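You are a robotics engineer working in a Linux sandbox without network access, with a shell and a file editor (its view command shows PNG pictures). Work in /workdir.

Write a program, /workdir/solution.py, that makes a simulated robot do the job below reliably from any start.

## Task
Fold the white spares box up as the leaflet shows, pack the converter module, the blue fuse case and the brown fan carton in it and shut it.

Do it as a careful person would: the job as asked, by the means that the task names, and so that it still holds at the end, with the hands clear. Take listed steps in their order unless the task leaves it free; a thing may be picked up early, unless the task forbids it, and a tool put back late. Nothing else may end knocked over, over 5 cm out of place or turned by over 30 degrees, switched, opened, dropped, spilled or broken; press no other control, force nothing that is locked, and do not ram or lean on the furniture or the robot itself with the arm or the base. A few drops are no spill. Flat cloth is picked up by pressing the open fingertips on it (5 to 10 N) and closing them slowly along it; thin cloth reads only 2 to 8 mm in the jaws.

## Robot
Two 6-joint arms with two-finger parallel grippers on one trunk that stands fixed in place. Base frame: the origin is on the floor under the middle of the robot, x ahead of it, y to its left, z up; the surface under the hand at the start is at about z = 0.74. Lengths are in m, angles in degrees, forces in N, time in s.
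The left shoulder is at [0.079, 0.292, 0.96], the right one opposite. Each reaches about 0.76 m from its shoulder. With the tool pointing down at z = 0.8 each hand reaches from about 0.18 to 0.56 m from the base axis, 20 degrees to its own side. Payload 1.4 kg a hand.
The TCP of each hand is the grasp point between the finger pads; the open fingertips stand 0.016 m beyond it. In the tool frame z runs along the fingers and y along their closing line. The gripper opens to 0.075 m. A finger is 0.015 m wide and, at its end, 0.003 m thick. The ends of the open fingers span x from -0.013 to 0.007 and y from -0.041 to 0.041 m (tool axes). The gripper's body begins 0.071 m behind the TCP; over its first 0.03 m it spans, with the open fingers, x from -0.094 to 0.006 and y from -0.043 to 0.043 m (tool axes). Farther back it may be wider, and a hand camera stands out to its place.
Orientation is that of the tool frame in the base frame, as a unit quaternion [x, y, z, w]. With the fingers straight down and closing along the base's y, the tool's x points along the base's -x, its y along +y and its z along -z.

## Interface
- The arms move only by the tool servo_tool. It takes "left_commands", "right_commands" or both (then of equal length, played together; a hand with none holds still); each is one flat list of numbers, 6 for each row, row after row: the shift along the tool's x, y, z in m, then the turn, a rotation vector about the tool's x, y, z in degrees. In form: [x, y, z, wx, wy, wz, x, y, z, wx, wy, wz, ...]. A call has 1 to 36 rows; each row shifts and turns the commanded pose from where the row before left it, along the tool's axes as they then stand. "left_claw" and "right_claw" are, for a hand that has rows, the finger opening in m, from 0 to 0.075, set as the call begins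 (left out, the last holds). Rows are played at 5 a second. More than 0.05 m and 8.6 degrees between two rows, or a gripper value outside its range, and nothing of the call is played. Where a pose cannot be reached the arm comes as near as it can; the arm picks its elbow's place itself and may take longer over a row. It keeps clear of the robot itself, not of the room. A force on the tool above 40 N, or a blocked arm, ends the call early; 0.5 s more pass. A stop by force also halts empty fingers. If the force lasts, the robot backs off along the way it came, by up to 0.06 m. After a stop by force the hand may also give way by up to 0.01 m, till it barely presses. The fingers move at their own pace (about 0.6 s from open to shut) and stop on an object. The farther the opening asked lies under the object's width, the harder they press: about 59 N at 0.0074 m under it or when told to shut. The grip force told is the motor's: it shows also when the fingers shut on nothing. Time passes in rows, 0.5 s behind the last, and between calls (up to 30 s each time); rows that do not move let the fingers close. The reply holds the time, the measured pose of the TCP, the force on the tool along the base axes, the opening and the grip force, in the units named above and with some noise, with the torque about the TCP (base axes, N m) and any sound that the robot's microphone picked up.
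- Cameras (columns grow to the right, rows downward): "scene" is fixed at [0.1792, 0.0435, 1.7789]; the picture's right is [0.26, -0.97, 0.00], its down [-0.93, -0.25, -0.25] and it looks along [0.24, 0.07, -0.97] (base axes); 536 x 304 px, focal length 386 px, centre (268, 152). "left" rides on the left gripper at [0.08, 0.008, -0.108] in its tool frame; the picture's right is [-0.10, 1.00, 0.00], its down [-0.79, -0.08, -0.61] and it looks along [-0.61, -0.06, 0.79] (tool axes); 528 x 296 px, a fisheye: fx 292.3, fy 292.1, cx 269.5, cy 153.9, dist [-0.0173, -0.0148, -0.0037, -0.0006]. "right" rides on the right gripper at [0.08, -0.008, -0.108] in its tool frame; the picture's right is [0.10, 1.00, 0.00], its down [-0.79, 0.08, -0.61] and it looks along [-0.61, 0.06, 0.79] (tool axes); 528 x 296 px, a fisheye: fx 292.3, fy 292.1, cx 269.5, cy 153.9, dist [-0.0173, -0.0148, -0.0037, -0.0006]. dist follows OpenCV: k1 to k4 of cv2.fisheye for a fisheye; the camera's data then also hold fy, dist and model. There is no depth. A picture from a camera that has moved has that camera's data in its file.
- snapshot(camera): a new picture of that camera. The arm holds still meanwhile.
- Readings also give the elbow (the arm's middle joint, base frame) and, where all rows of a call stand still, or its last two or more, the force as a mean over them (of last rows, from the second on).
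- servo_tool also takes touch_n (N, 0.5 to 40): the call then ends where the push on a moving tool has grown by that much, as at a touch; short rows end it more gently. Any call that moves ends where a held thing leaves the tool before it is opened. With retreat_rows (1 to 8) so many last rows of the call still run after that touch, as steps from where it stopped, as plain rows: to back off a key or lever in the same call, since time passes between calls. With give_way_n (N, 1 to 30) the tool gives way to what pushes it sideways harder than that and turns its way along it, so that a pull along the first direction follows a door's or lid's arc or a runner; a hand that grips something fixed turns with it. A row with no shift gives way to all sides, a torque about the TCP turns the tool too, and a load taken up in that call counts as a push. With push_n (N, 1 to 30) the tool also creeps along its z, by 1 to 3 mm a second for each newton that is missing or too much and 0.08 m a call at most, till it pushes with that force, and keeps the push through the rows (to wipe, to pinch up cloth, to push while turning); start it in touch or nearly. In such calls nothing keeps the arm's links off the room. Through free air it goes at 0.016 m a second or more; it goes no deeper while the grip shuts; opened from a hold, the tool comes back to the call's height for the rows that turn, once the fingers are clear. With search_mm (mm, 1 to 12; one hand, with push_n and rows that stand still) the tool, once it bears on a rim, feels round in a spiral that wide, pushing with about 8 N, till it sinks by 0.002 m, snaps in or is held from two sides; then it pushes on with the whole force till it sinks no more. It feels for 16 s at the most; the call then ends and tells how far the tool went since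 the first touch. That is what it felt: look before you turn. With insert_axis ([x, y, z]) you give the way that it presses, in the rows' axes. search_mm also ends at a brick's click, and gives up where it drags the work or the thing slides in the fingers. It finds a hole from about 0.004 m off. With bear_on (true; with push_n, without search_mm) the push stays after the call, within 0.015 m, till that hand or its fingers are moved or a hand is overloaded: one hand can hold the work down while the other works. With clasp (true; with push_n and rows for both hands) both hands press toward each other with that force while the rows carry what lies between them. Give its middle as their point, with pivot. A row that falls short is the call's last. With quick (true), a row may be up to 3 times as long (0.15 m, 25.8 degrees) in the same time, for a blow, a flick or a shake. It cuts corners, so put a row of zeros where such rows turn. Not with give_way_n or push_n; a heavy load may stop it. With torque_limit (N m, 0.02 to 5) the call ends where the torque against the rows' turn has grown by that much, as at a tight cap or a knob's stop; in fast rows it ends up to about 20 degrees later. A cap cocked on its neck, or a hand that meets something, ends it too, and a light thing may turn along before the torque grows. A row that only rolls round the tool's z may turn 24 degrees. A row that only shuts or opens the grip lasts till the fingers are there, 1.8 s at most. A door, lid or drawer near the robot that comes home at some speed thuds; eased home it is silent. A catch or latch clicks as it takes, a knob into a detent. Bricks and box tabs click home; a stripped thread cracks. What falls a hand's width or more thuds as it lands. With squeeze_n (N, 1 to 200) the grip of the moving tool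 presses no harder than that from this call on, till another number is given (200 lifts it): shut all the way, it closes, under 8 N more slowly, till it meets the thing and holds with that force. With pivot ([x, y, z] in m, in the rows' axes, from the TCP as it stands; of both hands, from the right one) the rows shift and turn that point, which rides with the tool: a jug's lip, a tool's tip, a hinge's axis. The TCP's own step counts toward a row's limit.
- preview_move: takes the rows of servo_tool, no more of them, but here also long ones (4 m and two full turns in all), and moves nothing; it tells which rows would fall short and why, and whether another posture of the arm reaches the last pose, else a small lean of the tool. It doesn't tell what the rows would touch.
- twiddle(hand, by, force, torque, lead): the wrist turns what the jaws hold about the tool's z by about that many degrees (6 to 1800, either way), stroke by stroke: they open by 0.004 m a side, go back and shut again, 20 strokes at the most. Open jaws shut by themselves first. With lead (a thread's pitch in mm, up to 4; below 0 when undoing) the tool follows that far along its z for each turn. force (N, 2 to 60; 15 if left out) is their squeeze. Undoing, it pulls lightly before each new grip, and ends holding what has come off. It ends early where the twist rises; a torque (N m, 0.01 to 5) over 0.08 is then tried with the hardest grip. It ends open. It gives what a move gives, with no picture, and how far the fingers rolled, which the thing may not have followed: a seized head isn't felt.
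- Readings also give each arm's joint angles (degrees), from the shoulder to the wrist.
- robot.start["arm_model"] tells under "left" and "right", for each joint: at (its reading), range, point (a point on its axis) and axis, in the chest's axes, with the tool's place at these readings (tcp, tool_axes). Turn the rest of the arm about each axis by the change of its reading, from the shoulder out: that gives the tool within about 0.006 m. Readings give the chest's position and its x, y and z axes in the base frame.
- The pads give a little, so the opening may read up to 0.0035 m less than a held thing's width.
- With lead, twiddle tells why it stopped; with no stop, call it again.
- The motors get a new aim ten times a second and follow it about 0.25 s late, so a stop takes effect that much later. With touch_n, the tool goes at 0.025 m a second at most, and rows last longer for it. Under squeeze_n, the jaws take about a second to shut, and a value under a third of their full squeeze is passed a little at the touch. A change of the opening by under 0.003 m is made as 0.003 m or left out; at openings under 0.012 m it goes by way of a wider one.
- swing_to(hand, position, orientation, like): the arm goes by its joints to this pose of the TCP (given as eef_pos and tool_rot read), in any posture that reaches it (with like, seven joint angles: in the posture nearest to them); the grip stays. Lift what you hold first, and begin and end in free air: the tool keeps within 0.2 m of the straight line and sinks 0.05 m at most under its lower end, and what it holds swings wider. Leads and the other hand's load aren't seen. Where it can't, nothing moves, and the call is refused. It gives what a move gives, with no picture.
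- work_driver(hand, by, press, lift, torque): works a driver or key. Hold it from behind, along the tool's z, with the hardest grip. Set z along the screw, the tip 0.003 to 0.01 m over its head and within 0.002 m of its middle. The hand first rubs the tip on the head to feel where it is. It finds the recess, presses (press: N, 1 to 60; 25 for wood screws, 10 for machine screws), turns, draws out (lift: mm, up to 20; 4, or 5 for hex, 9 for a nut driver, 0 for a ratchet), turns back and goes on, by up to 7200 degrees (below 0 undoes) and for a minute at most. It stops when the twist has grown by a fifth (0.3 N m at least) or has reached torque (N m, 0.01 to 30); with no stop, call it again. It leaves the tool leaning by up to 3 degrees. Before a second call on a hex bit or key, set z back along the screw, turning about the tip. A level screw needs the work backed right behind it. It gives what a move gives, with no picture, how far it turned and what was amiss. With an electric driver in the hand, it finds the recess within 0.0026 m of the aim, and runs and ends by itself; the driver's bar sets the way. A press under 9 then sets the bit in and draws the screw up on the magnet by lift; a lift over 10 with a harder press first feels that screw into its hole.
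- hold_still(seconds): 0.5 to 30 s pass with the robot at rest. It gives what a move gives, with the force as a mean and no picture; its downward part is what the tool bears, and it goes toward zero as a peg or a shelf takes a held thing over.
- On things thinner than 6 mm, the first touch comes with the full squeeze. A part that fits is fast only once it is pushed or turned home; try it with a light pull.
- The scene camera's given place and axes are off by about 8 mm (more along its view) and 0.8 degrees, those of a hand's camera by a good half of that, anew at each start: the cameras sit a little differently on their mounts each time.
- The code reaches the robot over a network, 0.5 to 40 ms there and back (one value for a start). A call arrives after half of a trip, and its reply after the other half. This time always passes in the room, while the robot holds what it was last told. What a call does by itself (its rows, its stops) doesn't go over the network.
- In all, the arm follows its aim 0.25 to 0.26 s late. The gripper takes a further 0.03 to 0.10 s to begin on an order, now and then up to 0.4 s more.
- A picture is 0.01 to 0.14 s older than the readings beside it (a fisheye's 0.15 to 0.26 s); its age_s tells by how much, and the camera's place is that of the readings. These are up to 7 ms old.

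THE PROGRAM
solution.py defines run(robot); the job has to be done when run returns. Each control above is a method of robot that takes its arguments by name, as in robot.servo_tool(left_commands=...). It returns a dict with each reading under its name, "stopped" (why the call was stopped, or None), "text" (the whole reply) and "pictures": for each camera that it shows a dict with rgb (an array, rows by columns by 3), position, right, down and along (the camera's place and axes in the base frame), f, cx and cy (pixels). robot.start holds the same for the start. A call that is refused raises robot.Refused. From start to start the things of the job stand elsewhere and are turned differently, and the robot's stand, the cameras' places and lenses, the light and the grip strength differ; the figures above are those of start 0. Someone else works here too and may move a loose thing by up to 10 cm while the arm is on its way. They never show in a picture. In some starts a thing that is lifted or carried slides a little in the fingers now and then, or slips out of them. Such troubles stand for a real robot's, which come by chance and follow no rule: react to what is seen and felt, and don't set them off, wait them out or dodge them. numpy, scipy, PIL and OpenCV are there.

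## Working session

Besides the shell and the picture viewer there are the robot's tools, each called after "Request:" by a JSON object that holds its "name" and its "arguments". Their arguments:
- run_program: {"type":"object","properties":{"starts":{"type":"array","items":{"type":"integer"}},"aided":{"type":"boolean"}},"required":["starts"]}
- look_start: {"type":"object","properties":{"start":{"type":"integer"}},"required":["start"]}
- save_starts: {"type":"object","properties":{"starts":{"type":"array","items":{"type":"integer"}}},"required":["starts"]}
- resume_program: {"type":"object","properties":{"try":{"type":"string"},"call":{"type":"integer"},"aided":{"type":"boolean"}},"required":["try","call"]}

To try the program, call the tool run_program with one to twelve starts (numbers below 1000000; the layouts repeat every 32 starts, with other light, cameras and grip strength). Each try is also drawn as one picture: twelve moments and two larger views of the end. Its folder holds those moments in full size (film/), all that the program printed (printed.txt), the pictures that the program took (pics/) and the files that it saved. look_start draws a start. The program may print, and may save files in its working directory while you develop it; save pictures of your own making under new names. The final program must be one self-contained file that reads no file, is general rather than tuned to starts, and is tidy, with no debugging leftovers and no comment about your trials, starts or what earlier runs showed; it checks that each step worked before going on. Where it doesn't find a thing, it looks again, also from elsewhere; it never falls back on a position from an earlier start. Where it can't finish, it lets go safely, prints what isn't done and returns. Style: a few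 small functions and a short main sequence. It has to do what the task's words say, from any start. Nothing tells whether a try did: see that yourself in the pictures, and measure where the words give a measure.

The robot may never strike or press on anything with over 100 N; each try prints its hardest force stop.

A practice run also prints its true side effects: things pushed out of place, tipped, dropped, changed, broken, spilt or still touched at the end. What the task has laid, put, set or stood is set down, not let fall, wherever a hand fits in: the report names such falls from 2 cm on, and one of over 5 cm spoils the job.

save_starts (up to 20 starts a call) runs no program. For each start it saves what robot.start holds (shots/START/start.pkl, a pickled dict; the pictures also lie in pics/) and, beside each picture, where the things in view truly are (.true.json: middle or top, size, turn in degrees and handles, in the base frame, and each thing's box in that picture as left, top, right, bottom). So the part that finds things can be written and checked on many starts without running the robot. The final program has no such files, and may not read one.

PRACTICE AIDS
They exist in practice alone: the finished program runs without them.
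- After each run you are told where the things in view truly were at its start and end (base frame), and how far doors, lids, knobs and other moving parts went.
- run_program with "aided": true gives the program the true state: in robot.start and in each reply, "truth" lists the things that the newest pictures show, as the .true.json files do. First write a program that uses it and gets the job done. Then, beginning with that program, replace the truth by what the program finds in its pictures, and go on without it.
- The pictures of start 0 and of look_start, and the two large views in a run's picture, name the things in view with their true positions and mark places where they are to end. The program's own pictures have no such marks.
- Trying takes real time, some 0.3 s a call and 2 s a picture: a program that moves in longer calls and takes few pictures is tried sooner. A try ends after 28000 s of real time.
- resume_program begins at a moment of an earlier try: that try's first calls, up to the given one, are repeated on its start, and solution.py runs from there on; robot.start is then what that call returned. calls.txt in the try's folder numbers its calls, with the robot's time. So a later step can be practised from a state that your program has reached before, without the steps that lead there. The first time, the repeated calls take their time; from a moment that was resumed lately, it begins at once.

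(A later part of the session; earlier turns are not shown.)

```bash
cd /workdir; cat src/c_arm.py src/d_rig.py
```

```text
# ---------------------------------------------------------------- arms and hands

JOINTS = [0, 1, 3, 4, 5, 6]                            # of the seven readings, those that move
STIFFNESS = np.array([80, 80, 80, 10, 10, 10]) * 17.45   # of the joints, N mm for each degree
MOST_TRIM = np.array([5, 5, 4, 20, 20, 8])
FINGERTIP = np.array([0, 0, TIP])
SEEN_TIPS = np.array([[7.2, -38.6, 12], [7.2, 38.6, 12]])   # ends of the open fingers as a camera sees them
FINGER = np.array([(7, 0, 14), (7, 2, 14), (-7, 0, 14), (7, 0, -58), (7, 22, -50), (-20, 32, -62),
                   (-55, 0, -40), (-55, 20, -45)])
PALM = np.array(list(itertools.product((7, -60), (-48, 48), (-66, -80))))
BULK = np.array([*itertools.product((-94, 6), (-43, 43), (-71, -101)),
                 *itertools.product((62, 100), (-25, 25), (-95, -128))])   # corners of gripper and camera


class Arm:
    """The kinematics of an arm."""

    def __init__(self, model, chest):
        self.home = np.array(model['at'])[JOINTS]
        self.limits = np.array(model['range'])[JOINTS].T
        self.points = apply(chest, 1000 * np.array(model['point'])[JOINTS])
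        self.axes = unit(np.array(model['axis'])[JOINTS]) @ chest[:3, :3].T
        self.tool = chest @ pose(1000 * np.array(model['tcp']), square(np.transpose(model['tool_axes'])))

    def chain(self, joints):
        """The pose of the TCP, and each joint's place and axis."""
        T, points, axes = np.eye(4), [], []
        for point, axis, angle in zip(self.points, self.axes, joints - self.home):
            points.append(apply(T, point))
            axes.append(T[:3, :3] @ axis)
            T = T @ turn_about(point, axis, angle)
        return T @ self.tool, np.array(points), np.array(axes)

    def forward(self, joints):
        return self.chain(joints)[0]

    def torques(self, joints, point, force):
        """What each joint gives to a force at a point of the tool."""
        T, points, axes = self.chain(joints)
        return np.cross(axes, apply(T, point) - points) @ force

    def inverse(self, goal, joints, offsets):
        """The joint angles for a pose, found from the given ones, and by how much they miss it."""
        for _ in range(30):
            T, points, axes = self.chain(joints)
            error = np.r_[goal[:3, 3] - T[:3, 3], 200 * cv2.Rodrigues(goal[:3, :3] @ T[:3, :3].T)[0].ravel()]
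            J = np.radians(np.hstack([np.cross(axes, T[:3, 3] - points), 200 * axes]))
            step = np.linalg.solve(J @ J.T + 0.02 * np.eye(6), J @ error)
            before, joints = joints, np.clip(joints + step * min(1, 25 / (np.abs(step).max() + 1e-9)),
                                             *(self.limits + offsets))
            if np.abs(joints - before).max() < 0.02:
                break
        return joints, np.linalg.norm(error)


class Hand:
    """An arm with its gripper and camera. Poses are true ones; commands are in the terms of the readings."""

    def __init__(self, rig, name, start):
        self.rig, self.name = rig, name
        self.arm = Arm(start['arm_model'][name],
                       pose(1000 * np.array(start['chest position']), np.transpose(start['chest axes'])))
        self.offsets, self.trim = np.zeros((2, 6))
        self.command = self.reading
        self.mount = inv(self.reading) @ Picture(start['pictures'][name]).camera
        self.white, self.holding = None, False

    def read(self, what):
        return np.array(self.rig.readings[f'{self.name}_{what}'])

    @property
    def reading(self):
        return pose(1000 * self.read('eef_pos'), Rotation.from_quat(self.read('tool_rot')).as_matrix())

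    @property
    def joints(self):
        return self.read('joint angles')[JOINTS] + self.offsets

    @property
    def pose(self):
        return self.arm.forward(self.joints) @ inv(self.arm.forward(self.joints - self.offsets)) @ self.reading

    @property
    def gap(self):
        return 1000 * float(self.read('finger_gap'))

    def radial(self, point):
        """The bearing of a point from the shoulder."""
        return bearing(point[:2] - self.arm.points[0, :2])

    def posture(self, goal):
        """The joint angles for any pose, and by how much they miss it."""
        heading = self.radial(goal[:3, 3]) * self.arm.axes[0, 2]
        roll = wrap(self.radial(goal[:3, 3]) + 180 - bearing(goal[:, 0])) * self.arm.axes[0, 2]
        seed = np.clip(np.r_[heading, 25, 85, 60, 90, roll], *self.arm.limits)
        return self.arm.inverse(goal, seed, self.offsets)

    def ease(self, poses):
        """How well the arm runs through these poses: above 0 if clear of joint limits, table and trunk."""
        joints, scores = self.posture(poses[0])[0], [20]
        for T in poses:
            joints, miss = self.arm.inverse(T, joints, self.offsets)
            if miss > 1:
                return -miss
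            bulk, wrist = np.vstack([apply(T, BULK), T[:3, 3]]), self.arm.chain(joints)[1][3:5]
            scores += [np.abs(self.arm.limits + self.offsets - joints).min() - 2, (joints[2] - self.offsets[2]) / 2,
                       bulk[:-1, 2].min() - TABLE - 15, wrist[:, 2].min() - TABLE - 60,
                       off_trunk(bulk) - 35, off_trunk(wrist) - 70,
                       np.linalg.norm(bulk[:, :2] - self.arm.points[0, :2], axis=1).min() - 110]
        return min(scores)

    def choose(self, options, poses_of):
        """The easiest of some options, the earlier ones preferred, or None if the arm can do none."""
        best, best_score = None, -np.inf
        for rank, option in enumerate(options):
            handicap = 8 * rank / len(options)
            if best_score >= 20 - handicap:
                break
            ease = self.ease(poses_of(option))
            if ease > 0 and ease - handicap > best_score:
                best, best_score = option, ease - handicap
        return best

    def aim(self, goal, press=0.0, point=FINGERTIP):
        """The command that brings the soft arm to a pose while a point of the tool presses down."""
        joints = self.arm.inverse(goal, self.joints, self.offsets)[0]
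        give = self.arm.torques(joints, point, -press * Z) / STIFFNESS
        return self.arm.forward(joints - self.offsets + self.trim + give)

    def play(self, commands, gap=None, squeeze=200, still=0, step=30, turn=7):
        """Run through commands in rows; tells whether the last was reached without a stop."""
        way = [self.command]
        for T in commands:
            move = to_vector(inv(way[-1]) @ T)
            count = int(max(np.linalg.norm(move[:3]) / step, np.linalg.norm(move[3:]) / turn)) + 1
            way += [way[-1] @ from_vector(move * (i + 1) / count) for i in range(count)]
        way += way[-1:] * still
        grip = {} if gap is None else {f'{self.name}_claw': float(np.clip(gap, 0, OPEN)) / 1000, 'squeeze_n': squeeze}
        for first in range(0, len(way) - 1, 36):
            part = way[first:first + 37]
            rows = [to_vector(inv(a) @ b) * [1e-3, 1e-3, 1e-3, 1, 1, 1] for a, b in zip(part, part[1:])]
            self.command = part[-1]
            reply = self.rig.call('servo_tool', **{f'{self.name}_commands': np.ravel(rows).tolist()}, **grip)
            if reply['stopped'] or any('out of reach' in key for key in reply):
                self.rig.after_stop(self)
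                return False
        return True

    def go(self, *goals, press=0.0, **how):
        return self.play([self.aim(T, press) for T in goals], **how)

    def learn(self, goal, gain=0.7):
        """Trim the joints' commands by what the arm lags behind a pose."""
        lag = self.arm.inverse(goal, self.joints, self.offsets)[0] - self.joints
        self.trim = np.clip(self.trim + gain * lag, -MOST_TRIM, MOST_TRIM)

    def settle(self, goal, within=1.5, **how):
        """Go to a pose in free air and make up for friction and sag."""
        self.go(goal, **how)
        for _ in range(4):
            if np.linalg.norm(apply(self.pose - goal, FINGERTIP)) > within:
                self.learn(goal)
                self.go(goal)

    def lift(self, height, **how):
        """Stop pressing and go straight up."""
        self.holding, self.trim = False, np.zeros(6)
        self.go(self.pose, raised(self.pose, height), step=20, **how)

    def travel(self, goal, gap=None, over=None):
        """Go anywhere, by way of a height over the table: if none is given, one that clears the box."""
        def high(T):
            return raised(T, max(0, TABLE + (over or self.rig.height() + 55) - T[2, 3]))

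        self.holding, self.trim = False, np.zeros(6)
        for _ in range(3):
            start = self.arm.inverse(high(self.pose), self.joints, self.offsets)[0]
            end = self.posture(high(goal))[0]
            way = [self.arm.inverse(high(self.arm.forward(joints)), joints, self.offsets)[0]
                   for joints in np.linspace(start, end, int(np.abs(end - start).max() / 12) + 2)]
            way.append(self.arm.inverse(goal, end, self.offsets)[0])
            if self.play([self.arm.forward(j - self.offsets) for j in way], gap, still=2, step=45, turn=8):
                return
            self.lift(40)
        raise Trouble(f"the {self.name} hand can't get to where it is needed")

    def park(self):
        """Draw the hand back to its own side."""
        side = np.sign(self.arm.points[0, 1])
        rest = pose([260, 460 * side, TABLE + 260], pointing(180 + 40 * side))
        if np.linalg.norm(self.pose[:3, 3] - rest[:3, 3]) > 50:
            self.travel(rest, OPEN)

    def view(self, target, around=0.0, distance=320.0):
        """Point the camera at a place from about that far, and from so far round from the arm's own side."""
        def at(option):
            further, lean, swing = option
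            axes = pointing(self.radial(target) + 180 + around * swing, lean)
            return [tip_at(target, axes, apply(self.mount, [0, 0, distance + further]))]

        option = self.choose(list(itertools.product((0, 50, 110), (0, -12, 12, 24), (1, 0.5))), at)
        if option:
            self.travel(*at(option))
        return option is not None

    def photo(self):
        """A picture of the hand's camera, the gripper's own parts taken out of it."""
        data = self.rig.call('snapshot', camera=self.name)['pictures'][self.name]
        picture = Picture(data, self.pose @ self.mount, self.white)
        for side in (1, -1):
            picture.cover(apply(self.pose, (FINGER + [0, self.gap / 2, 0]) * [1, side, 1]))
        picture.cover(apply(self.pose, PALM))
        return picture

    def press_on(self, grip, press, gap=0.0):
        """Set the fingers on the box in a pose given in its frame, and keep them pressed there."""
        self.travel(raised(self.rig.frame @ grip, 85), OPEN)
        on = self.rig.look(self) @ grip
        self.settle(raised(on, 10), gap=gap)
        self.go(on, press=3, step=5)
        self.holding = self.go(on, press=press)


def off_trunk(points):
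    """The least distance of some points from the beam that carries the shoulders."""
    return np.hypot(np.maximum(points[:, 0] - 167, 0), np.maximum(points[:, 2] - 860, 0)).min()


class Section:
    """Moves of a hand in an upright plane across the box, the fingers closing in that plane.

    A way point is (inward, up, gap, tilt[, press]): the place of one fingertip from the origin, the
    opening, the tilt of the gripper's body toward the inside, and a force downward.
    """

    def __init__(self, hand, origin, outward, camera, lean=0.0, finger='inner'):
        self.hand, self.origin, self.frame = hand, np.r_[origin, 0], hand.rig.frame
        self.out = rot(Z, outward) @ X
        self.axes = pointing(camera, lean)
        self.sign = -np.sign(self.axes[:, 1] @ self.out) * (1 if finger == 'inner' else -1)
        self.corner, self.last = 6.5 * np.sign(lean), None

    def tip(self, gap):
        return np.array([self.corner, self.sign * gap / 2, TIP])

    def pose(self, inward, up, gap, tilt, *_):
        axes = rot(np.cross(self.out, Z), tilt) @ self.axes
        return self.frame @ tip_at(self.origin - inward * self.out + up * Z, axes, self.tip(gap))

    def hover(self, *point):
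        """Come to a way point over the box and look where the box is."""
        self.hand.travel(self.pose(*point), gap=point[2])
        self.frame, self.last = self.hand.rig.look(self.hand), point

    def leave(self, *way, creases=(), **how):
        """Draw the fingers out through way points and look what has become of the creases."""
        self.hand.trim = np.zeros(6)
        self.go(*way, still=2, **how)
        self.frame = self.hand.rig.look(self.hand, *creases)

    def go(self, *way, **how):
        self.last = way[-1][:4]
        return self.hand.play([self.hand.aim(self.pose(*w), sum(w[4:]), self.tip(w[2])) for w in way], **how)

    def settle(self, point, **how):
        self.hand.settle(self.pose(*point), **how)
        self.last = point

    def follow(self, *way, step=9, again=0):
        """Go through way points in short steps, making up after each for what the arm lags behind."""
        for point in way:
            start, end = np.array(self.last), np.array(point)
            count = int(np.abs((end - start) * [1, 1, 0.7, 1.5]).max() / step) + 1
            for part in [*np.linspace(0, 1, count + 1)[1:], *[1] * again]:
                w = start + (end - start) * part
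                if self.go(w, gap=w[2] if abs(end[2] - start[2]) > 1 else None):
                    self.hand.learn(self.pose(*w))


# ---------------------------------------------------------------- the robot and what it knows

class Rig:
    """Both hands, and the box as it was last seen."""

    def __init__(self, robot):
        self.robot, self.readings = robot, robot.start
        self.left, self.right = self.hands = [Hand(self, name, robot.start) for name in ('left', 'right')]
        self.frame, self.angles = on_table(430, 190), dict.fromkeys(NAMES[1:], 0.0)
        self.parts, self.table = spare_parts(), None

    def call(self, tool, **arguments):
        reply = getattr(self.robot, tool)(**arguments)
        if 'clock' in reply:
            self.readings = reply
        return reply

    def wait(self, seconds):
        self.call('hold_still', seconds=seconds)

    def scene(self):
        return Picture(self.call('snapshot', camera='scene')['pictures']['scene'])

    def after_stop(self, stopped):
        """A stop takes the push off both hands: a hand that holds the box down takes it up again."""
        other = self.left if stopped is self.right else self.right
        wanted, holding = other.command, other.holding
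        for hand in self.hands:
            hand.command, hand.holding = hand.reading, False
        other.holding = holding and other.play([wanted])

    def height(self):
        """How high the box stands over the table."""
        return max(45, carried(folded(self.angles), OWNER, RIM)[:, 2].max())

    def see(self, picture, creases=(), tilt=1.0):
        """Find the box in a picture, and the angles of creases (name, least, most) that were just worked."""
        unsure = [k for name, _, _ in creases for k in branch(name)]
        level = on_table(*place_of(self.frame))
        for reach, swing, step in ((0, 0, 0), (30, 8, 5), (130, 28, 10)):
            frame = search_place(picture, level, self.angles, reach, swing, step) if reach else level
            frame, angles, count, share = fit_box(picture, frame, self.angles, (16, 11, 7, 4, 2.5), unsure, tilt)
            for name, least, most in creases:
                angles[name] = search_angle(picture, frame, angles, name, least, most)
            if creases:
                frame, angles, count, share = fit_box(picture, frame, angles, (4, 2.5), (), tilt)
            if count >= 55 and share >= 0.65:
                self.frame, self.angles = frame, angles
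                return True
        return False

    def look(self, hand, *creases):
        """Find the box with a hand's camera, from elsewhere if need be; the hand keeps its place over the box."""
        stance, seen = inv(self.frame) @ hand.pose, False
        for around in (0, 45, -45, 0, 0):
            seen |= self.see(hand.photo(), creases)
            if not seen:
                hand.view(self.frame[:3, 3], around, 380)
            elif np.linalg.norm(self.frame[:3] @ stance[:, 3] - hand.pose[:3, 3]) < 30:
                return self.frame
            else:
                hand.travel(self.frame @ stance)
        raise Trouble('the box is not to be seen')


def find_blank(rig):
    """Find the flat blank anywhere in the scene picture; the picture is given back."""
    picture = rig.scene()
    frame = search_place(picture, on_table(430, 190), rig.angles, 224, 180, 16)
    frame = search_place(picture, frame, rig.angles, 20, 8, 5)
    picture.blank, _, count, _ = fit_box(picture, frame, rig.angles, (5, 3, 2))
    rig.frame = on_table(*place_of(picture.blank))
    return picture if count >= 130 else None


def align_camera(hand, pictures):
    """Shift the camera's mount so that the fingertips are expected where they show."""
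    brightest = np.max([picture.rgb.max(axis=2) for picture in pictures], axis=0)
    lens = Picture(pictures[0].data, hand.mount)
    ends = []
    for column, row in lens.project(SEEN_TIPS).astype(int) - 32:
        patch = cv2.resize(brightest[row:row + 72, column:column + 64], None, fx=4, fy=4)
        dark, bright = np.percentile(patch, (3, 60))
        count, labels = cv2.connectedComponents((patch < dark + 0.45 * (bright - dark)).astype(np.uint8))
        rows, columns = np.nonzero(labels == 1 + np.bincount(labels[-1], minlength=count + 1)[1:].argmax())
        end = np.array([columns[rows < rows.min() + 8].mean() + 0.5, rows.min()])
        ends.append(end / 4 - 0.5 + (column, row))
    shift = least_squares(lambda v: (lens.project(SEEN_TIPS + v) - ends).ravel(), np.zeros(3)).x
    hand.mount = pose(-shift) @ hand.mount


def calibrate(rig, hand, doubt):
    """Find an arm's joint offsets from pictures of the flat blank, whose place is known to within doubt."""
    def misfit(v):
        box = on_table(*known + v[6:])
        errors = [to_vector(inv(box @ camera @ inv(hand.mount)) @ hand.arm.forward(joints + v[:6]))
                  for joints, camera in views]
        return np.r_[np.ravel(errors * np.array([1, 1, 1, 3, 3, 3])) / 2, v[:6] / 3, v[6:] / doubt]

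    def solve():
        v = least_squares(misfit, np.r_[hand.offsets, 0, 0, 0], loss='soft_l1').x
        hand.offsets, rig.frame = v[:6], on_table(*known + v[6:])

    known, views, pictures = place_of(rig.frame), [], []
    for around, distance in ((0, 360), (60, 270), (-60, 270), (0, 240), (30, 330), (-30, 330), (0, 420)):
        target = rig.frame[:3, 3] - rot(Z, hand.radial(rig.frame[:3, 3])) @ X * 50
        if len(views) < 4 and hand.view(target, around, distance):
            picture = hand.photo()
            if rig.see(picture, tilt=1.5 if views else 5.0):
                pictures.append(picture)
                views.append((hand.joints - hand.offsets, inv(rig.frame) @ picture.camera))
                solve()
    if len(views) < 3:
        raise Trouble(f'the {hand.name} camera does not find the blank')
    hand.white = np.median([picture.white for picture in pictures], axis=0)
    align_camera(hand, pictures)
    solve()
    for picture, (_, camera) in zip(pictures, views):
        picture.camera = rig.frame @ camera
    return pictures


PART_SPOTS = np.array([(380, -90, TABLE), (580, -90, TABLE), (580, -270, TABLE), (360, -280, TABLE)])


def survey(rig):
    """Find the blank, the table's bounds and the parts, and learn how the arms truly stand."""
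    for hand in rig.hands:
        hand.park()
    scene = find_blank(rig) or find_blank(rig)
    pictures = calibrate(rig, rig.left, (15, 15, 1))
    rig.left.park()
    pictures += calibrate(rig, rig.right, (6, 6, 0.6))
    if scene:
        scene.camera = rig.frame @ inv(scene.blank) @ scene.camera
        pictures.append(scene)
    for spot in PART_SPOTS:
        if rig.right.view(spot):
            pictures.append(rig.right.photo())
            for part in rig.parts:
                if part.pose is None:
                    part.find(pictures[-1], spot, 160)
    rig.right.park()
    rig.table = Table(pictures, rig.frame)
```

```bash
cd /workdir; cat src/e_move.py src/f_fold.py src/bb_table.py
```

```text
# ---------------------------------------------------------------- sliding the box about

STANCES = [(camera, lean) for lean in (0, 20, -20, 35, -32, 45, 55, 62) for camera in (180, 90, -90, -135, 135)]

# Edges to turn the box by: the crease that has to be flat, a point of the edge, the way to push.
TURNING_EDGES = [(name, np.array([sx * x, y, 0]), np.array([sx * way[0], way[1], 0]))
                 for sx, s in ((1, '+'), (-1, '-'))
                 for name, x, y, way in (('inner', 97, -167, -X), ('flap', 88, 305, -X),
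                                         ('wing' + s, 143, 230, -X), ('side' + s, 125, -139, Y))]
MASS_CENTRE, GYRATION = 50 * Y, 140.0   # of the blank


def stroke(hand, start, end, press, stances=STANCES):
    """Press the shut fingers on a point and draw them along to another; tells whether the arm reaches that far."""
    def way(stance):
        camera, lean = stance
        return [tip_at(p, pointing(outward + camera, lean, outward)) for p in np.linspace(start, end, 4)]

    outward = hand.radial((start + end) / 2)
    stance = hand.choose(stances, way)
    if stance is None:
        return False
    first, *rest = way(stance)
    hand.travel(raised(first, 50), gap=0)
    hand.settle(raised(first, 12), within=4)
    hand.go(first, press=press, step=5)
    hand.go(*rest, press=press, step=12)
    lead = np.zeros(3)
    for _ in range(3):
        lag = (end - apply(hand.pose, FINGERTIP)) * (1, 1, 0)
        if 4 < np.linalg.norm(lag) < 45:
            lead += 0.8 * lag
            hand.go(pose(lead) @ rest[-1], press=press, step=12)
    hand.lift(60, gap=0)
    return True


def crowding(rig, places, margin=10):
    """How much the box, at these places (x, y, yaw), would crowd the leaflet, the parts and the table's edge."""
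    outline = carried(folded(rig.angles), OWNER, RIM)[::3]
    parts = [part.pose[:3, 3] for part in rig.parts if part.pose is not None]
    total = 0.0
    for place in places:
        rim = apply(on_table(*place), outline)
        total += 5 * max(0, rim[:, 0].max() + margin - rig.table.far)
        total += 5 * max(0, rig.table.edge + 25 + margin - rim[:, 0].mean())
        total += sum(max(0, 45 + margin - np.linalg.norm(rim - part, axis=1).min()) for part in parts)
    return total


def pushes(rig, frame, turn):
    """The strokes on an edge that begin a turn of the box, each with the pose it leaves; the freest first."""
    found = []
    for name, point, way in TURNING_EDGES:
        lever = np.cross(point - MASS_CENTRE, way)[2]
        after = frame @ turn_about(MASS_CENTRE + np.cross(Z, way) * GYRATION ** 2 / lever, Z, np.clip(turn, -25, 25))
        start, end = apply(frame, point - 20 * way), apply(after, point - 3 * way)
        if lever * turn > 0 and rig.angles[name] < 4 and rig.table.bears(start) and rig.table.bears(end):
            found.append((crowding(rig, [place_of(after)], 35) - abs(lever) / 10, start, end, after))
    return [push[1:] for push in sorted(found, key=lambda push: push[0])]


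def plan_turn(rig, here, goal):
    """The freest spot at which to turn the box on its way to a goal, and by how much."""
    def cost(plan):
        spot, turn = plan
        route = np.array([here, [*spot, here[2]], [*spot, here[2] + turn], [*goal[:2], here[2] + turn]])
        length = np.abs(np.diff(route, axis=0)).sum() + 2000 * (not pushes(rig, on_table(*route[1]), turn))
        return crowding(rig, np.linspace(route[:-1], route[1:], 5).reshape(-1, 3), 30) + length

    least = wrap(goal[2] - here[2])
    spots = [here[:2], *itertools.product(np.arange(max(310, rig.table.edge + 70), 470, 30), (190, 240, 290))]
    return min(itertools.product(spots, (least, least - 360 * np.sign(least))), key=cost)


def turn_box(rig, turn):
    """Push on an edge far from the box's middle, so that it turns; tells whether one was in reach."""
    for start, end, after in pushes(rig, rig.frame, turn):
        if stroke(rig.left, start, end, 3.5, STANCES[:20]):
            rig.frame = after
            return True
    return False


def slide_box(rig, spot):
    """Press a finger on the floor and draw the box to a spot."""
    move = np.r_[spot - rig.frame[:2, 3], 0]
    start = rig.frame[:3, 3] + CARD * Z + X * np.clip(420 - rig.frame[0, 3] - move[0] / 2, -45, 45)
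    if not stroke(rig.left, start, start + move, 5, STANCES[:15]):
        raise Trouble('the box is out of reach')
    rig.frame = pose(move) @ rig.frame


def shift_box(rig, x, y):
    """Bring the box to a place, its lid to the left; a little short of it or askew if the leaflet is near."""
    places = [np.array([x - back, y, yaw]) for back in (0, 8, 16, 30, 50) for yaw in (0, 5, 9)]
    goal = min(places, key=lambda place: crowding(rig, [place]) + x - place[0] + place[2] / 2)
    for _ in range(24):
        rig.left.view(rig.frame[:3, 3])
        here = place_of(rig.look(rig.left))
        if abs(wrap(goal[2] - here[2])) > 4:
            spot, turn = plan_turn(rig, here, goal)
            if np.hypot(*(here[:2] - spot)) > 25 or not turn_box(rig, turn):
                slide_box(rig, np.array(spot))
        elif abs(goal[0] - here[0]) > 9 or abs(goal[1] - here[1]) > 15:
            slide_box(rig, goal[:2])
        else:
            return
    raise Trouble("the box doesn't slide to where it can be worked")


# ---------------------------------------------------------------- moving the parts

def look_for(rig, part):
    """Find a part from near by; if it isn't where it was, search the table and the box for it."""
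    hand = rig.right
    last = [] if part.pose is None else [part.pose[:3, 3]]
    spots = [*last, *PART_SPOTS, rig.frame[:3, 3]]
    for around, spot in itertools.product((0, 50, -50), spots):
        if hand.view(spot, around, 260) and part.find(hand.photo(), spot, 150):
            first = part.pose[:3, 3]
            if np.linalg.norm(first - spot) < 25 or hand.view(first, 0, 240) and part.find(hand.photo(), first, 40):
                return
    raise Trouble(f'the {part.name} is not to be found')


def free_spot(rig, part, nearest, farthest):
    """A place near a part that is in easy reach, out of the box's way and apart from the other parts."""
    cells, here = grid(Table.XS, Table.YS, TABLE), part.pose[:3, 3]
    reach = np.linalg.norm((cells - rig.right.arm.points[0])[..., :2], axis=2)
    score = 3 * np.minimum(rig.table.inland, 55) - np.linalg.norm(cells - here, axis=2) / 8
    for other in rig.parts:
        if other is not part and other.pose is not None:
            apart = np.linalg.norm(np.linspace(here, cells, 6)[1:] - other.pose[:3, 3], axis=3)
            score += np.minimum(apart.min(axis=0), 85) + np.minimum(apart[-1], 110)
    score[(reach > farthest) | (reach < nearest) | (cells[..., 0] < 290) | (cells[..., 1] > -120)] = -np.inf
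    return cells.reshape(-1, 3)[score.argmax()]


def drag(rig, part, spot):
    """Press a finger on a part and draw it to a spot, or as far that way as the arm can."""
    here = part.pose[:3, 3]
    ahead = unit(spot - here)
    finger = part.size[2] * Z + 7 * ahead
    for end in (spot, (here + spot) / 2, here + 40 * ahead):
        if stroke(rig.right, here + finger, end + finger, 5):
            part.pose = pose(end - here) @ part.pose
            return
    raise Trouble(f'the {part.name} is out of reach')


def gather_parts(rig):
    """Draw the parts that are in the box's way or too far off to free spots."""
    def astray(part):
        x, y, _ = part.pose[:3, 3]
        return y > -95 or np.hypot(*([x, y] - rig.right.arm.points[0, :2])) > 535

    for part in rig.parts:
        if part.pose is None:
            look_for(rig, part)
    for _ in range(9):
        strays = [part for part in rig.parts if astray(part)]
        if not strays:
            return rig.right.park()
        part = min(strays, key=lambda p: p.pose[0, 3] + 2 * p.pose[1, 3])
        look_for(rig, part)
        if astray(part):
            drag(rig, part, free_spot(rig, part, 320, 505))
            look_for(rig, part)
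    raise Trouble("the parts can't be cleared out of the box's way")


# ---------------------------------------------------------------- sides, wings and flap

# Where each crease is worked: a point on it, the bearings of its panel and of the camera, the panel's length.
CREASES = {'side+': ((101.5, 0), 0, 90, 53.5), 'side-': ((-101.5, 0), 180, 90, 53.5),
           'wing+': ((97, 225), 0, 90, 45), 'wing-': ((-97, 225), 180, 90, 45),
           'flap': ((0, 287.5), 90, 180, 46.7)}


def section(hand, origin, outward, camera, way, leans=(0, 10, -10), finger='inner'):
    """The section across a crease in which the hand gets through some way points most easily."""
    cuts = [Section(hand, origin, outward, camera + turn, lean, finger) for turn in (0, 180) for lean in leans]
    cut = hand.choose(cuts, lambda c: [c.pose(*point) for point in way])
    if cut is None:
        raise Trouble(f'the {hand.name} hand does not reach the crease')
    return cut


def ratchet(cut, length, angle, squeeze, seconds):
    """Raise a panel a little: hold its crease down with one finger, catch its edge with the other, and tilt."""
    edge = length * cos(angle) + 1.5 * sin(angle)
    inward, tilt = min(68 - edge, 22), -4.5 if angle < 6 else 0
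    gap = inward + edge - 1
    cut.settle((inward, 12, OPEN, tilt), gap=OPEN)
    cut.go((inward, 3, OPEN, tilt, 3), step=5)
    cut.go((inward - 2, 3, gap, tilt, 3), gap=gap, still=1)
    cut.go((inward + 2, 3, gap, tilt, 22))
    cut.go((inward + 2, 3, gap - 3, tilt, 22), gap=0, squeeze=squeeze, still=4)
    gap = max(cut.hand.gap, 17)
    cut.go((inward - 6, 3, gap - 6, 18, 22), (inward - 12, 3, gap - 14, 36, 22), turn=5, still=2)
    if cut.hand.gap > 2:
        cut.hand.rig.wait(seconds)
    gap = min(cut.hand.gap + 10, OPEN)
    cut.go((inward - 12, 3, gap, 36, 9), gap=gap, still=1)
    cut.go((inward - 12, 3, OPEN, 25, 5), gap=OPEN, still=1)
    cut.go((inward - 12, 3, OPEN, 0, 2), (inward - 12, 12, OPEN, 0))


def overfold(cut, length, angle, flat):
    """Close the fingers on a half raised panel till it lies far over, so that it springs back to about upright."""
    inward = min(52 if flat else 46, 72 - length * cos(angle) - 1.5 * sin(angle))
    press = 15 if flat else 22
    closing = [(inward + 8, 5), (inward + 6, 17), (inward + 2, 28), (40, 28), (34, 28), (29, 27)]
    closing += [(27, 18), (26, 12)] * flat
    cut.settle((inward, 12, OPEN, 0), gap=OPEN)
    cut.go((inward + 3, 3, OPEN, 0, 3), step=5)
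    cut.go((inward + 5, 3, OPEN, 3, press))
    for gap, tilt in closing:
        cut.go((inward + 5, 3, gap, tilt, press), gap=gap, still=1)
    cut.hand.rig.wait(30)
    for gap, tilt in [(29, 25)] * flat + [(36, 28), (50, 28), (62, 19), (OPEN, 5)]:
        cut.go((inward, 3, gap, tilt, 0.6 * press), gap=gap)
    cut.go((inward, 3, OPEN, 0), (inward, 25, OPEN, 0))


def fold_up(rig, name, least):
    """Fold a side, a wing or the flap until it stays at that angle or more."""
    origin, outward, camera, length = CREASES[name]
    above = (25, 80, OPEN, 0)
    cut = section(rig.left, origin, outward, camera, [above, (18, 3, OPEN, -5), (6, 3, 45, 36), (50, 3, 30, 28)])
    cut.hover(*above)
    for _ in range(12):
        angle = rig.angles[name]
        if angle >= least:
            return
        if angle < 50:
            ratchet(cut, length, angle, 10 if 6 <= angle <= 30 else 15, 20)
        else:
            overfold(cut, length, angle, least > 85)
        cut.leave(above, creases=[(name, max(0, angle - 10), min(angle + 50, 110))])
    raise Trouble(f"the box's {name} doesn't stay up")


# ---------------------------------------------------------------- the ears

def fold_ear(rig, sx, sy):
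    """Pinch an ear and twist it far inward, so that it springs back to lie across the box."""
    def at(angle, up=33, out=0):
        along = np.array([-sx * sin(angle), sy * cos(angle), 0])
        normal = np.array([sx * cos(angle), sy * sin(angle), 0])
        side = pose([101.5 * sx, 0, CARD / 2], rot(sx * Y, 6 * min(1, angle / 69)))
        point = np.array([0, 78.2 * sy, up]) + 44 * along + out * normal
        return rig.frame @ side @ tip_at(point, pointing(bearing(sx * along)))

    hand, name = rig.left, ('front' if sy < 0 else 'back') + ' ear' + ('+' if sx > 0 else '-')
    for _ in range(4):
        start = rig.angles[name]
        if start >= 78:
            return
        aside = 12 * cos(start)
        hand.travel(at(start, 85, aside), 55)
        rig.look(hand)
        hand.settle(at(start, out=aside), step=15)
        hand.go(at(start), gap=0, still=4)
        hand.go(*map(at, np.linspace(start, 142, 25)[1:]))
        rig.wait(30)
        hand.go(*map(at, (127, 112, 95, 88)))
        hand.go(at(88), gap=30, still=2)
        hand.go(at(88, 95), still=2)
        rig.look(hand, (name, 0, 100))
    raise Trouble(f"the box's {name} doesn't stay in")


def hold_down(rig, spot, lean, toward, camera, press):
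    """Hold the box with the right hand; the bearings count from the way out from its shoulder."""
    outward = rig.right.radial(apply(rig.frame, [*spot, 0])) - place_of(rig.frame)[2]
    rig.right.press_on(tip_at([*spot, CARD], pointing(outward + camera, lean, outward + toward)), press)


def fold_ears(rig):
    hold_down(rig, (0, -172), 30, 0, 90, 10)
    for corner in ((1, 1), (1, -1), (-1, 1)):
        fold_ear(rig, *corner)
    rig.right.lift(80)
    hold_down(rig, (75, -175), 35, 50, 135, 10)
    fold_ear(rig, -1, -1)
    rig.right.lift(80)
    rig.right.park()


# ---------------------------------------------------------------- the table and the parts on it

def grid(xs, ys, z):
    """Points over a level plane, x along the columns."""
    x, y = np.meshgrid(xs, ys)
    return np.dstack([x, y, np.full(x.shape, float(z))])


class Table:
    """Where the table top is free, where its near edge lies and where the leaflet begins."""
    XS, YS = np.arange(100, 900, 5), np.arange(-600, 800, 5)

    def __init__(self, pictures, frame):
        cells = grid(self.XS, self.YS, TABLE)
        wood, card = np.zeros((2, *cells.shape[:2]))
        for picture in pictures:
            r, g, b = picture.colours(picture.project(cells))
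            wood += (b < 0.64 * r) & (b > 0.25 * r) & (np.abs(g - 0.7 * r) < 0.11 * r) & (r > 0.3)
            card += (b > 0.75 * r) & (b > 0.5)
        on_blank = np.any([within(outline, apply(inv(frame), cells), 12) for _, outline in PANELS.values()], axis=0)
        top = cv2.morphologyEx(((wood > card) | on_blank).astype(np.uint8), cv2.MORPH_OPEN, np.ones((7, 7)))
        labels = cv2.connectedComponents(top)[1]
        top = (labels == labels[on_blank][0]).astype(np.uint8)
        top = cv2.morphologyEx(top, cv2.MORPH_CLOSE, np.ones((23, 23)), borderValue=0)
        self.inland = 5 * cv2.distanceTransform(top, cv2.DIST_L2, 3)
        rows = top[(self.YS > -200) & (self.YS < 600)]
        self.edge = np.percentile(self.XS[rows.argmax(axis=1)][rows.any(axis=1)], 35)
        leaflet = (card > wood) & ~on_blank & (cells[..., 0] > self.edge + 250) & (np.abs(cells[..., 1] - 300) < 300)
        leaflet = cv2.morphologyEx(leaflet.astype(np.uint8), cv2.MORPH_OPEN, np.ones((13, 9)))
        self.far = cells[leaflet > 0][:, 0].min(initial=900)

    def bears(self, point):
        """Whether a finger can be set on the table at a point."""
        inland = self.inland[np.abs(self.YS - point[1]).argmin(), np.abs(self.XS - point[0]).argmin()]
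        return inland > 20 and self.edge + 20 < point[0] < self.far - 30


class Part:
    """One of the things to pack, known by the look of its top face."""

    def __init__(self, name, size, face, marks, colour):
        self.name, self.size, self.colour, self.pose = name, np.array(size), colour, None
        self.reach, self.symmetry = np.array(face) / 2 + 5, 90 if size[0] == size[1] else 180
        canvas = np.full((400, 400, 3), WOOD, np.float32)
        for (x, y, length, width, ring), shade in marks:
            centre, half = np.array([200 + 4 * x, 200 + 4 * y], int), np.array([2 * length, 2 * width])
            if ring:
                cv2.circle(canvas, centre, int(half[0]), shade, 6 * ring)
            else:
                cv2.rectangle(canvas, centre - half, centre + half, shade, -1)
        self.canvas = np.log(cv2.GaussianBlur(canvas, (0, 0), 4))

    def template(self, step):
        """Points over the top face, and its colours there."""
        points = grid(*(np.arange(-(r // step), r // step + 1) * step for r in self.reach), self.size[2])
        pixels = (200 + 4 * points).astype(int)
        return points, self.canvas[pixels[..., 1], pixels[..., 0]]

    def find(self, picture, middle, reach):
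        """Look for the part within reach of a place; tells whether it is there."""
        def seen(points):
            return np.log(np.dstack(picture.colours(picture.project(points))) + 0.05)

        def likeness(v):
            return cv2.matchTemplate(seen(apply(on_table(*v), points)), colours, cv2.TM_CCOEFF_NORMED)[0, 0]

        points, colours = self.template(2)
        line = np.arange(-reach - 50, reach + 50, 2)
        area, best = grid(line, line, self.size[2]), (0, None)
        for yaw in range(0, 360, 12):
            places = apply(on_table(*middle[:2], yaw), area)
            there = seen(places)
            scores = cv2.matchTemplate(there, colours, cv2.TM_CCOEFF_NORMED)
            centres = tuple(slice(n // 2, n // 2 + m) for n, m in zip(points.shape, scores.shape))
            scores *= self.colour(*np.moveaxis(np.exp(there), 2, 0))[centres]
            k = np.unravel_index(scores.argmax(), scores.shape)
            best = max(best, (scores[k], [*places[centres][k][:2], yaw]), key=lambda b: b[0])
        if best[0] < 0.4:
            return False
        points, colours = self.template(1)
        fit = minimize(lambda v: -likeness(v), best[1], method='Nelder-Mead', options={
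            'initial_simplex': best[1] + 4 * np.eye(4, 3, -1), 'xatol': 0.2, 'fatol': 0.01})
        if -fit.fun > 0.6:
            x, y, yaw = fit.x
            before = 0 if self.pose is None else place_of(self.pose)[2]
            self.pose = on_table(x, y, yaw - self.symmetry * round((yaw - before) / self.symmetry))
        return -fit.fun > 0.6


def share(mask, size):
    """How much of a square round each cell is set."""
    return cv2.blur(mask.astype(np.float32), (size, size))


WOOD = (0.66, 0.47, 0.3)


def spare_parts():
    white, ink = (1.0, 1.0, 1.05), (0.27, 0.22, 0.2)
    return [Part('converter module', (76, 44, 18), (52, 28),
                 [((0, 0, 70, 46, 0), (0.45, 0.45, 0.4)), ((0, 0, 58, 33, 0), (0.58, 0.58, 0.58)),
                  ((0, 0, 44, 16, 0), white), ((0, 0, 38, 4, 0), (0.65, 0.65, 0.65))],
                 lambda r, g, b: (share((g > 1.3 * r) & (g > 1.3 * b), 45) > 0.01) & (share(b > 0.8 * r, 13) > 0.8)),
            Part('blue fuse case', (70, 45, 19), (58, 33),
                 [((0, 0, 70, 45, 0), (0.18, 0.33, 0.78)), ((0, 0, 54, 22, 0), white),
                  ((0, 0, 48, 5, 0), (0.65, 0.65, 0.65))],
                 lambda r, g, b: share(b > 1.8 * r, 35) > 0.12),
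            Part('brown fan carton', (50, 50, 18), (44, 44),
                 [((0, 0, 48, 48, 0), (0.82, 0.63, 0.41)), ((0, 9.5, 21, 21, 1), ink),
                  ((0, -12.25, 39, 6, 0), (0.55, 0.43, 0.3))],
                 lambda r, g, b: share((b < 0.75 * r) & (g < 0.9 * r) & (r > 0.25), 25) > 0.85)]
```

```bash
cd /workdir; cat src/g_front.py src/h_pack.py; cat dev/lib.py; cat dev/lg.py
```

```text
# ---------------------------------------------------------------- the front wall and its roll

def on_roll(front, top=0, inner=0, along=34):
    """(inward, up) from the front crease to a point on the inner wall's outer face, for these crease angles."""
    angles, lengths = np.cumsum([front, top, inner, -90]), np.array([53, 6.8, along, 2])
    return -lengths @ cos(angles), CARD / 2 + lengths @ sin(angles)


def span(outer, inner):
    """The way point that has the outer and the inner fingertip at two places."""
    across = np.subtract(inner, outer)
    return *outer, np.hypot(*across), -bearing(across)


def lift_inner_edge(rig):
    """Crease the inner wall a little, so that a finger gets under its edge."""
    above = (25, 90, OPEN, 0)
    cut = Section(rig.left, (-10, -134.5), -90, 180, 20)
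    cut.hover(*above)
    for _ in range(3):
        if sum(rig.angles[name] for name in ('front', 'top', 'inner')) >= 7:
            return
        ratchet(cut, 58.8, 0, 13, 1)
        cut.leave(above, creases=[('inner', 0, 30)])
    raise Trouble("the inner wall's edge doesn't come off the table")


def raise_front(cut):
    """Get a finger under the flat front panel, lift it, and sweep it nearly upright."""
    cut.hover(-128, 70, OPEN, -58)
    cut.settle((-128, 12, OPEN, -58))
    cut.follow((-128, 12, OPEN, -58), (-120, 4, OPEN, -58), (-102, 3, OPEN, -58), step=5)
    cut.follow((-96, 12, OPEN, -58), *[(*on_roll(a, along=32), OPEN, -58) for a in (20, 35, 50)])
    cut.hand.rig.wait(10)
    cut.follow((*on_roll(15, along=32), OPEN, -58), (-125, 20, OPEN, -58), step=25)
    cut.go((-125, 22, 3, -52), gap=0, still=2)
    cut.follow((-105, 24, 3, -52), *[(*on_roll(a, 14, 10), 3, -52) for a in (20, 40, 60, 75)], step=10, again=1)


def roll_over(cut):
    """With the outer finger just outside the front wall, turn the inner wall over it and down."""
    top = on_roll(84, 16, 11)
    cut.follow(span(np.subtract(top, (20, 29)), top), span((-6, 38), on_roll(86, 25, 14)),
               span((-8, 36), on_roll(85, 40, 14)), span((-10, 34), on_roll(83, 52, 14, 32)), step=10, again=1)
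    cut.hand.rig.wait(10)
    cut.follow(span((-12, 30), on_roll(82, 70, 14, 30)), span((-12, 25), (25, 52)), span((-14, 22), (22, 48)), again=1)
    cut.hand.rig.wait(20)
    cut.follow(span((-12, 22), (22, 42)), span((-10, 20), (22, 36)), span((-6, 18), (20, 30)),
               span((-4, 16), (16, 25)), again=1)


def pinch_home(cut):
    """Pinch the two walls together low down and press them, so that the tabs go into their slots."""
    cut.go((-3, 12, 34, -10), gap=34)
    cut.follow((-3, 8, 34, 0), again=1)
    for gap in (28, 22, 17, 13):
        cut.go((-3, 8, gap, 0), gap=gap, still=2)
    cut.go((-3, 8, 9, 0), gap=0, squeeze=28, still=5)
    pinched = cut.hand.pose
    for press in (10, 17, 22):
        cut.hand.go(pinched, press=press, still=3)
    cut.hand.rig.wait(20)
    cut.hand.go(pinched, gap=36, still=3)
    cut.leave((-12, 12, 36, 0), (-12, 100, 36, 0))


def press_roll(rig):
    """Press the top of the rolled wall with both open fingers."""
    rig.left.press_on(tip_at([0, -75, 57], pointing(90, 22)), 20, OPEN)
    rig.wait(15)
    rig.left.lift(70, still=2)


def fold_front(rig):
    lift_inner_edge(rig)
    rig.left.press_on(tip_at([-10, 35, CARD], pointing(180, 15, -90)), 22)
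    cut = Section(rig.right, (-10, -81.5), -90, 180, 20, 'outer')
    raise_front(cut)
    roll_over(cut)
    rig.angles.update(dict.fromkeys([name for name in NAMES if 'side' in name or 'ear' in name], 89.0))
    rig.angles.update(front=90.0, top=88.0, inner=90.0)
    pinch_home(cut)
    rig.right.park()
    rig.left.lift(90)
    press_roll(rig)
    rig.look(rig.left, ('front', 40, 95))


# ---------------------------------------------------------------- packing

SLOTS = [((42, 32), 180), ((-42, 32), 180), ((0, -28), 270)]   # each part's place, and the camera's bearing there
OVER_WALL = 76   # how far a part is lifted to clear the walls


def side_grip(camera, lean):
    """The tool's pose, from the middle of a part's underside, that grips it across the camera's bearing."""
    return tip_at([0, 0, 6], pointing(camera, lean), (6.5 * np.sign(lean), 0, TIP))


def holds(hand, part):
    return 25 < hand.gap < part.size[1] + 5


def pick_up(rig, part, leans):
    """Grip a part with one of these leans of the tool and lift it a little; gives the lean."""
    hand = rig.right
    options = list(itertools.product(range(0, 360, part.symmetry), leans))
    for _ in range(6):
        look_for(rig, part)
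        seen = part.pose
        option = hand.choose(options, lambda o: [raised(seen @ side_grip(*o), z) for z in (0, 75)])
        if not option:
            drag(rig, part, free_spot(rig, part, 390, 450))
            continue
        hand.travel(raised(seen @ side_grip(*option), 75), OPEN, over=100)
        if part.find(hand.photo(), seen[:3, 3], 20) and np.abs(to_vector(inv(seen) @ part.pose)).max() < 15:
            grip = part.pose @ side_grip(*option)
            hand.settle(raised(grip, 22), gap=part.size[1] + 20)
            hand.go(grip, step=8)
            hand.go(grip, gap=0, squeeze=25, still=6)
            hand.go(raised(grip, 30), step=12)
            if holds(hand, part):
                return option[1]
            hand.lift(50, gap=OPEN)
    raise Trouble(f"the {part.name} can't be picked up")


def put_in(rig, part, grip):
    """Carry a part over the front wall and set it down; tells whether it stayed in the fingers all the way."""
    hand = rig.right
    hand.travel(raised(rig.frame @ grip, OVER_WALL), over=OVER_WALL + 22)
    if holds(hand, part):
        down = rig.look(hand) @ grip
        hand.settle(raised(down, OVER_WALL - 10))
        hand.settle(raised(down, 14), step=15)
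        hand.go(down, press=2, step=5, still=1)
    held = holds(hand, part)
    hand.go(hand.pose, gap=hand.gap + 11, still=3)
    hand.lift(90 if held else 20, still=2)
    return held


def pack(rig, part, slot, camera):
    """Put a part in its place in the box."""
    def grip(lean):
        return pose([*slot, CARD]) @ side_grip(camera, lean)

    hand = rig.right
    for _ in range(4):
        leans = [lean for lean in (24, 14, 0, 29) if hand.ease([raised(rig.frame @ grip(lean), z) for z in (0, 90)]) > 1]
        held = put_in(rig, part, grip(pick_up(rig, part, leans)))
        if held:
            part.pose = rig.frame @ pose([*slot, 0])
            look_for(rig, part)
            if np.abs((inv(rig.look(hand)) @ part.pose)[:2, 3] - slot).max() < 9:
                return
    raise Trouble(f"the {part.name} doesn't get to its place in the box")


# ---------------------------------------------------------------- the lid

def raise_lid(rig):
    """Pinch the flap and swing the lid upright, while the other hand holds the floor down."""
    def at(angle, gap=3):
        tilt = 0.44 * angle
        return (-204 * cos(angle) + 20 * sin(tilt) + gap / 2 * cos(tilt),
                CARD / 2 + 204 * sin(angle) + 20 * cos(tilt) - gap / 2 * sin(tilt), gap, tilt)

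    hold_down(rig, (0, -10), 20, 0, 90, 15)
    cut = section(rig.left, (0, 81.5), 90, 180, [at(angle) for angle in (0, 30, 60, 90)], (25, 35, 15))
    inward, up, *_ = at(0, 40)
    cut.hover(inward, 110, 40, 0)
    cut.settle(at(0, 40), step=15)
    cut.go(at(0), gap=0, still=3)
    cut.go(*map(at, np.linspace(0, 90, 13)[1:]), step=15)
    rig.wait(25)
    cut.go(*map(at, (80, 71, 62)), step=15)
    cut.go(at(62, 50), gap=50, still=1)
    inward, up, *_ = at(62, 50)
    cut.go((inward + 25, up + 65, 50, 15))
    rig.angles.update(back=30.0, lid=18.0, flap=55.0)
    rig.left.park()
    rig.right.lift(110)
    look_at_lid(rig, rig.right)


def look_at_lid(rig, hand):
    hand.view(apply(rig.frame, [0, 60, 50]), 0, 380)
    rig.look(hand, ('back', 0, 95), ('lid', 0, 95), ('flap', 20, 100))


def shut_lid(rig):
    """The left hand pushes the lid over from behind; the right one keeps the box from sliding and tucks the flap in."""
    pusher = Section(rig.left, (0, 0), -90, 180, 25, 'outer')
    tucker = Section(rig.right, (0, 0), -90, 180, 20)
    pusher.hover(120, 270, OPEN, 10)
    pusher.go((290, 260, OPEN, 30), (290, 170, OPEN, 45))
    tucker.hover(-120, 110, 3, -45)
    tucker.go((-95, 35, 3, -45), gap=0)
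    tucker.settle((-88, 35, 3, -45))
    tucker.go((-85, 35, 3, -45))
    pusher.go((235, 115, OPEN, 45))
    pusher.follow(*[(y, z, OPEN, 45) for y, z in ((150, 110), (100, 110), (62, 100), (45, 88), (36, 80))], step=20)
    rig.wait(10)
    tucker.go((-130, 45, 3, -40), (-135, 88, 3, -14))
    if rig.angles['flap'] < 57:
        pusher.follow((34, 77, OPEN, 45), again=2)
        tucker.follow(*[(y, z, 3, -14) for y, z in ((-110, 90), (-95, 82), (-80, 71), (-68, 63), (-56, 63))], again=1)
        rig.wait(20)
        tucker.follow((-80, 72, 3, -14), (-110, 90, 3, -25))
    tucker.follow((-105, 108, 3, -30))
    pusher.follow((34, 75, OPEN, 45), again=3)
    tucker.follow(*[(y, z, 3, -30) for y, z in ((-82, 93), (-70, 87), (-61, 83), (-63, 72), (-65, 61))], again=1)
    pusher.follow((34, 66, OPEN, 45), again=2)
    tucker.go((-90, 70, 3, -30), (-130, 100, 3, -20))
    pusher.follow((34, 60, OPEN, 45), (34, 55, OPEN, 45), again=2)
    rig.wait(30)
    pusher.go((50, 80, OPEN, 45), (80, 150, OPEN, 45))
    rig.angles.update(back=88.0, lid=90.0, flap=88.0)
    rig.left.park()
    look_at_lid(rig, rig.right)
import glob,pickle,time,json,sys,os
SRC=os.environ.get('SRC','/workdir/src')
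exec(compile(''.join(open(f).read() for f in sorted(glob.glob(SRC+'/[a-z]*_*.py'))),'ALL','exec'))
np.set_printoptions(precision=1,suppress=True,linewidth=220)
KEY=dict(zip('fw wt iw bw lid fl sR efR ebR wR sL efL ebL wL'.split(),NAMES[1:])); ABB={v:k for k,v in KEY.items()}
SHORT={'white spares box left side':'sL','white spares box right side':'sR','white spares box left front ear':'efL','white spares box right front ear':'efR',
'white spares box left back ear':'ebL','white spares box right back ear':'ebR','white spares box front wall':'fw','white spares box wall top':'wt','white spares box inner wall':'iw',
'white spares box back wall':'bw','white spares box lid':'lid','white spares box left lid wing':'wL','white spares box right lid wing':'wR','white spares box lid flap':'fl','white spares box':'box'}
def draw(p,frame,angles,tag=''):
    im=p.data['rgb'][:,:,::-1].copy(); im[p.free==0]+=np.uint8([40,0,0])*(im[p.free==0]<200); e=Edges(p,frame,angles); f,seen,n,br=e.find(p,frame,angles,2.5)
    for u,k in zip(p.project(e.points(frame,angles)),f): cv2.circle(im,(int(u[0]*16),int(u[1]*16)),16,(255,0,0) if k else (0,0,255),-1,cv2.LINE_AA,4)
    cv2.putText(im,tag,(4,14),0,.5,(0,255,0),1); return im
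def sheet(ims,c=3,f='/workdir/v/m.png',size=(528,296)):
    ims=[cv2.resize(i,size) if size else i for i in ims]
    while len(ims)%c: ims.append(ims[0]*0)
    cv2.imwrite(f,np.vstack([np.hstack(ims[i:i+c]) for i in range(0,len(ims),c)]))
def shot_truth(i):
    T={}
    for f in glob.glob('/workdir/shots/%d/pics/*.true.json'%i):
        d=json.load(open(f)); d=d if isinstance(d,list) else d.get('things',d)
        for t in d: T[SHORT.get(t['name'],t['name'])]=t
    return T
def tframe(t): return on_table(t['centre'][0]*1000,t['centre'][1]*1000,t['yaw'])
def load(run):
    L=pickle.load(open(glob.glob('/workdir/runs/%s*/log.pkl'%run)[0],'rb'))
    for p in L['pics']:
        p['data']['rgb']=cv2.imdecode(p['data']['rgb'],1); p['pic']=Picture(p['data'],p['camera'],p.get('white'))
        if p['pose'] is not None:
            gap=1000*[l for l in L['log'] if l['n']<=p['n'] and 'clock' in l['r']][-1]['r'][p['cam']+'_finger_gap'] if 'gap' not in p else p['gap']
            for side in(1,-1): p['pic'].cover(apply(p['pose'],(FINGER+[0,gap/2,0])*[1,side,1]))
            p['pic'].cover(apply(p['pose'],PALM))
    return L
"""lg.py run first last hand [keys]: fingertips in the believed box frame"""
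exec(open('/workdir/dev/lib.py').read())
run,a,b,h=sys.argv[1],int(sys.argv[2]),int(sys.argv[3]),sys.argv[4]; keys=sys.argv[5:]; k=int(h=='r'); nm=('left','right')[k]
for l in pickle.load(open(glob.glob('/workdir/runs/%s*/log.pkl'%run)[0],'rb'))['log']:
    if a<=l['n']<=b and 'clock' in l['r']:
        r=l['r']; g=1000*r[nm+'_finger_gap']; T=inv(l['frame'])@l['poses'][k]; t=apply(T,[[0,g/2,TIP],[0,-g/2,TIP]]); c=apply(inv(l['frame'])@l['cmds'][k],[0,0,0])-apply(inv(l['frame'])@pose(1000*np.array(r[nm+'_eef_pos'])),[0,0,0])
        i=lambda v:' '.join('%d'%round(x) for x in v)
        print(l['n'],[f for f in l['by'] if f not in('call','play','go','<module>','wait')][-1][:9],'[%s|%s]'%(i(t[0]),i(t[1])),'g%.0f f%.0f'%(g,r[nm+'_grasp_force']),'z(%s)'%i(T[:2,2]*57.3),'F(%s)'%i(r[nm+'_force']),'lag%.0f'%np.linalg.norm(c),' '.join('%s%.0f'%(x,l['ang'][x]) for x in keys if x in l['ang']),'STOP' if r.get('stopped') else '')
```

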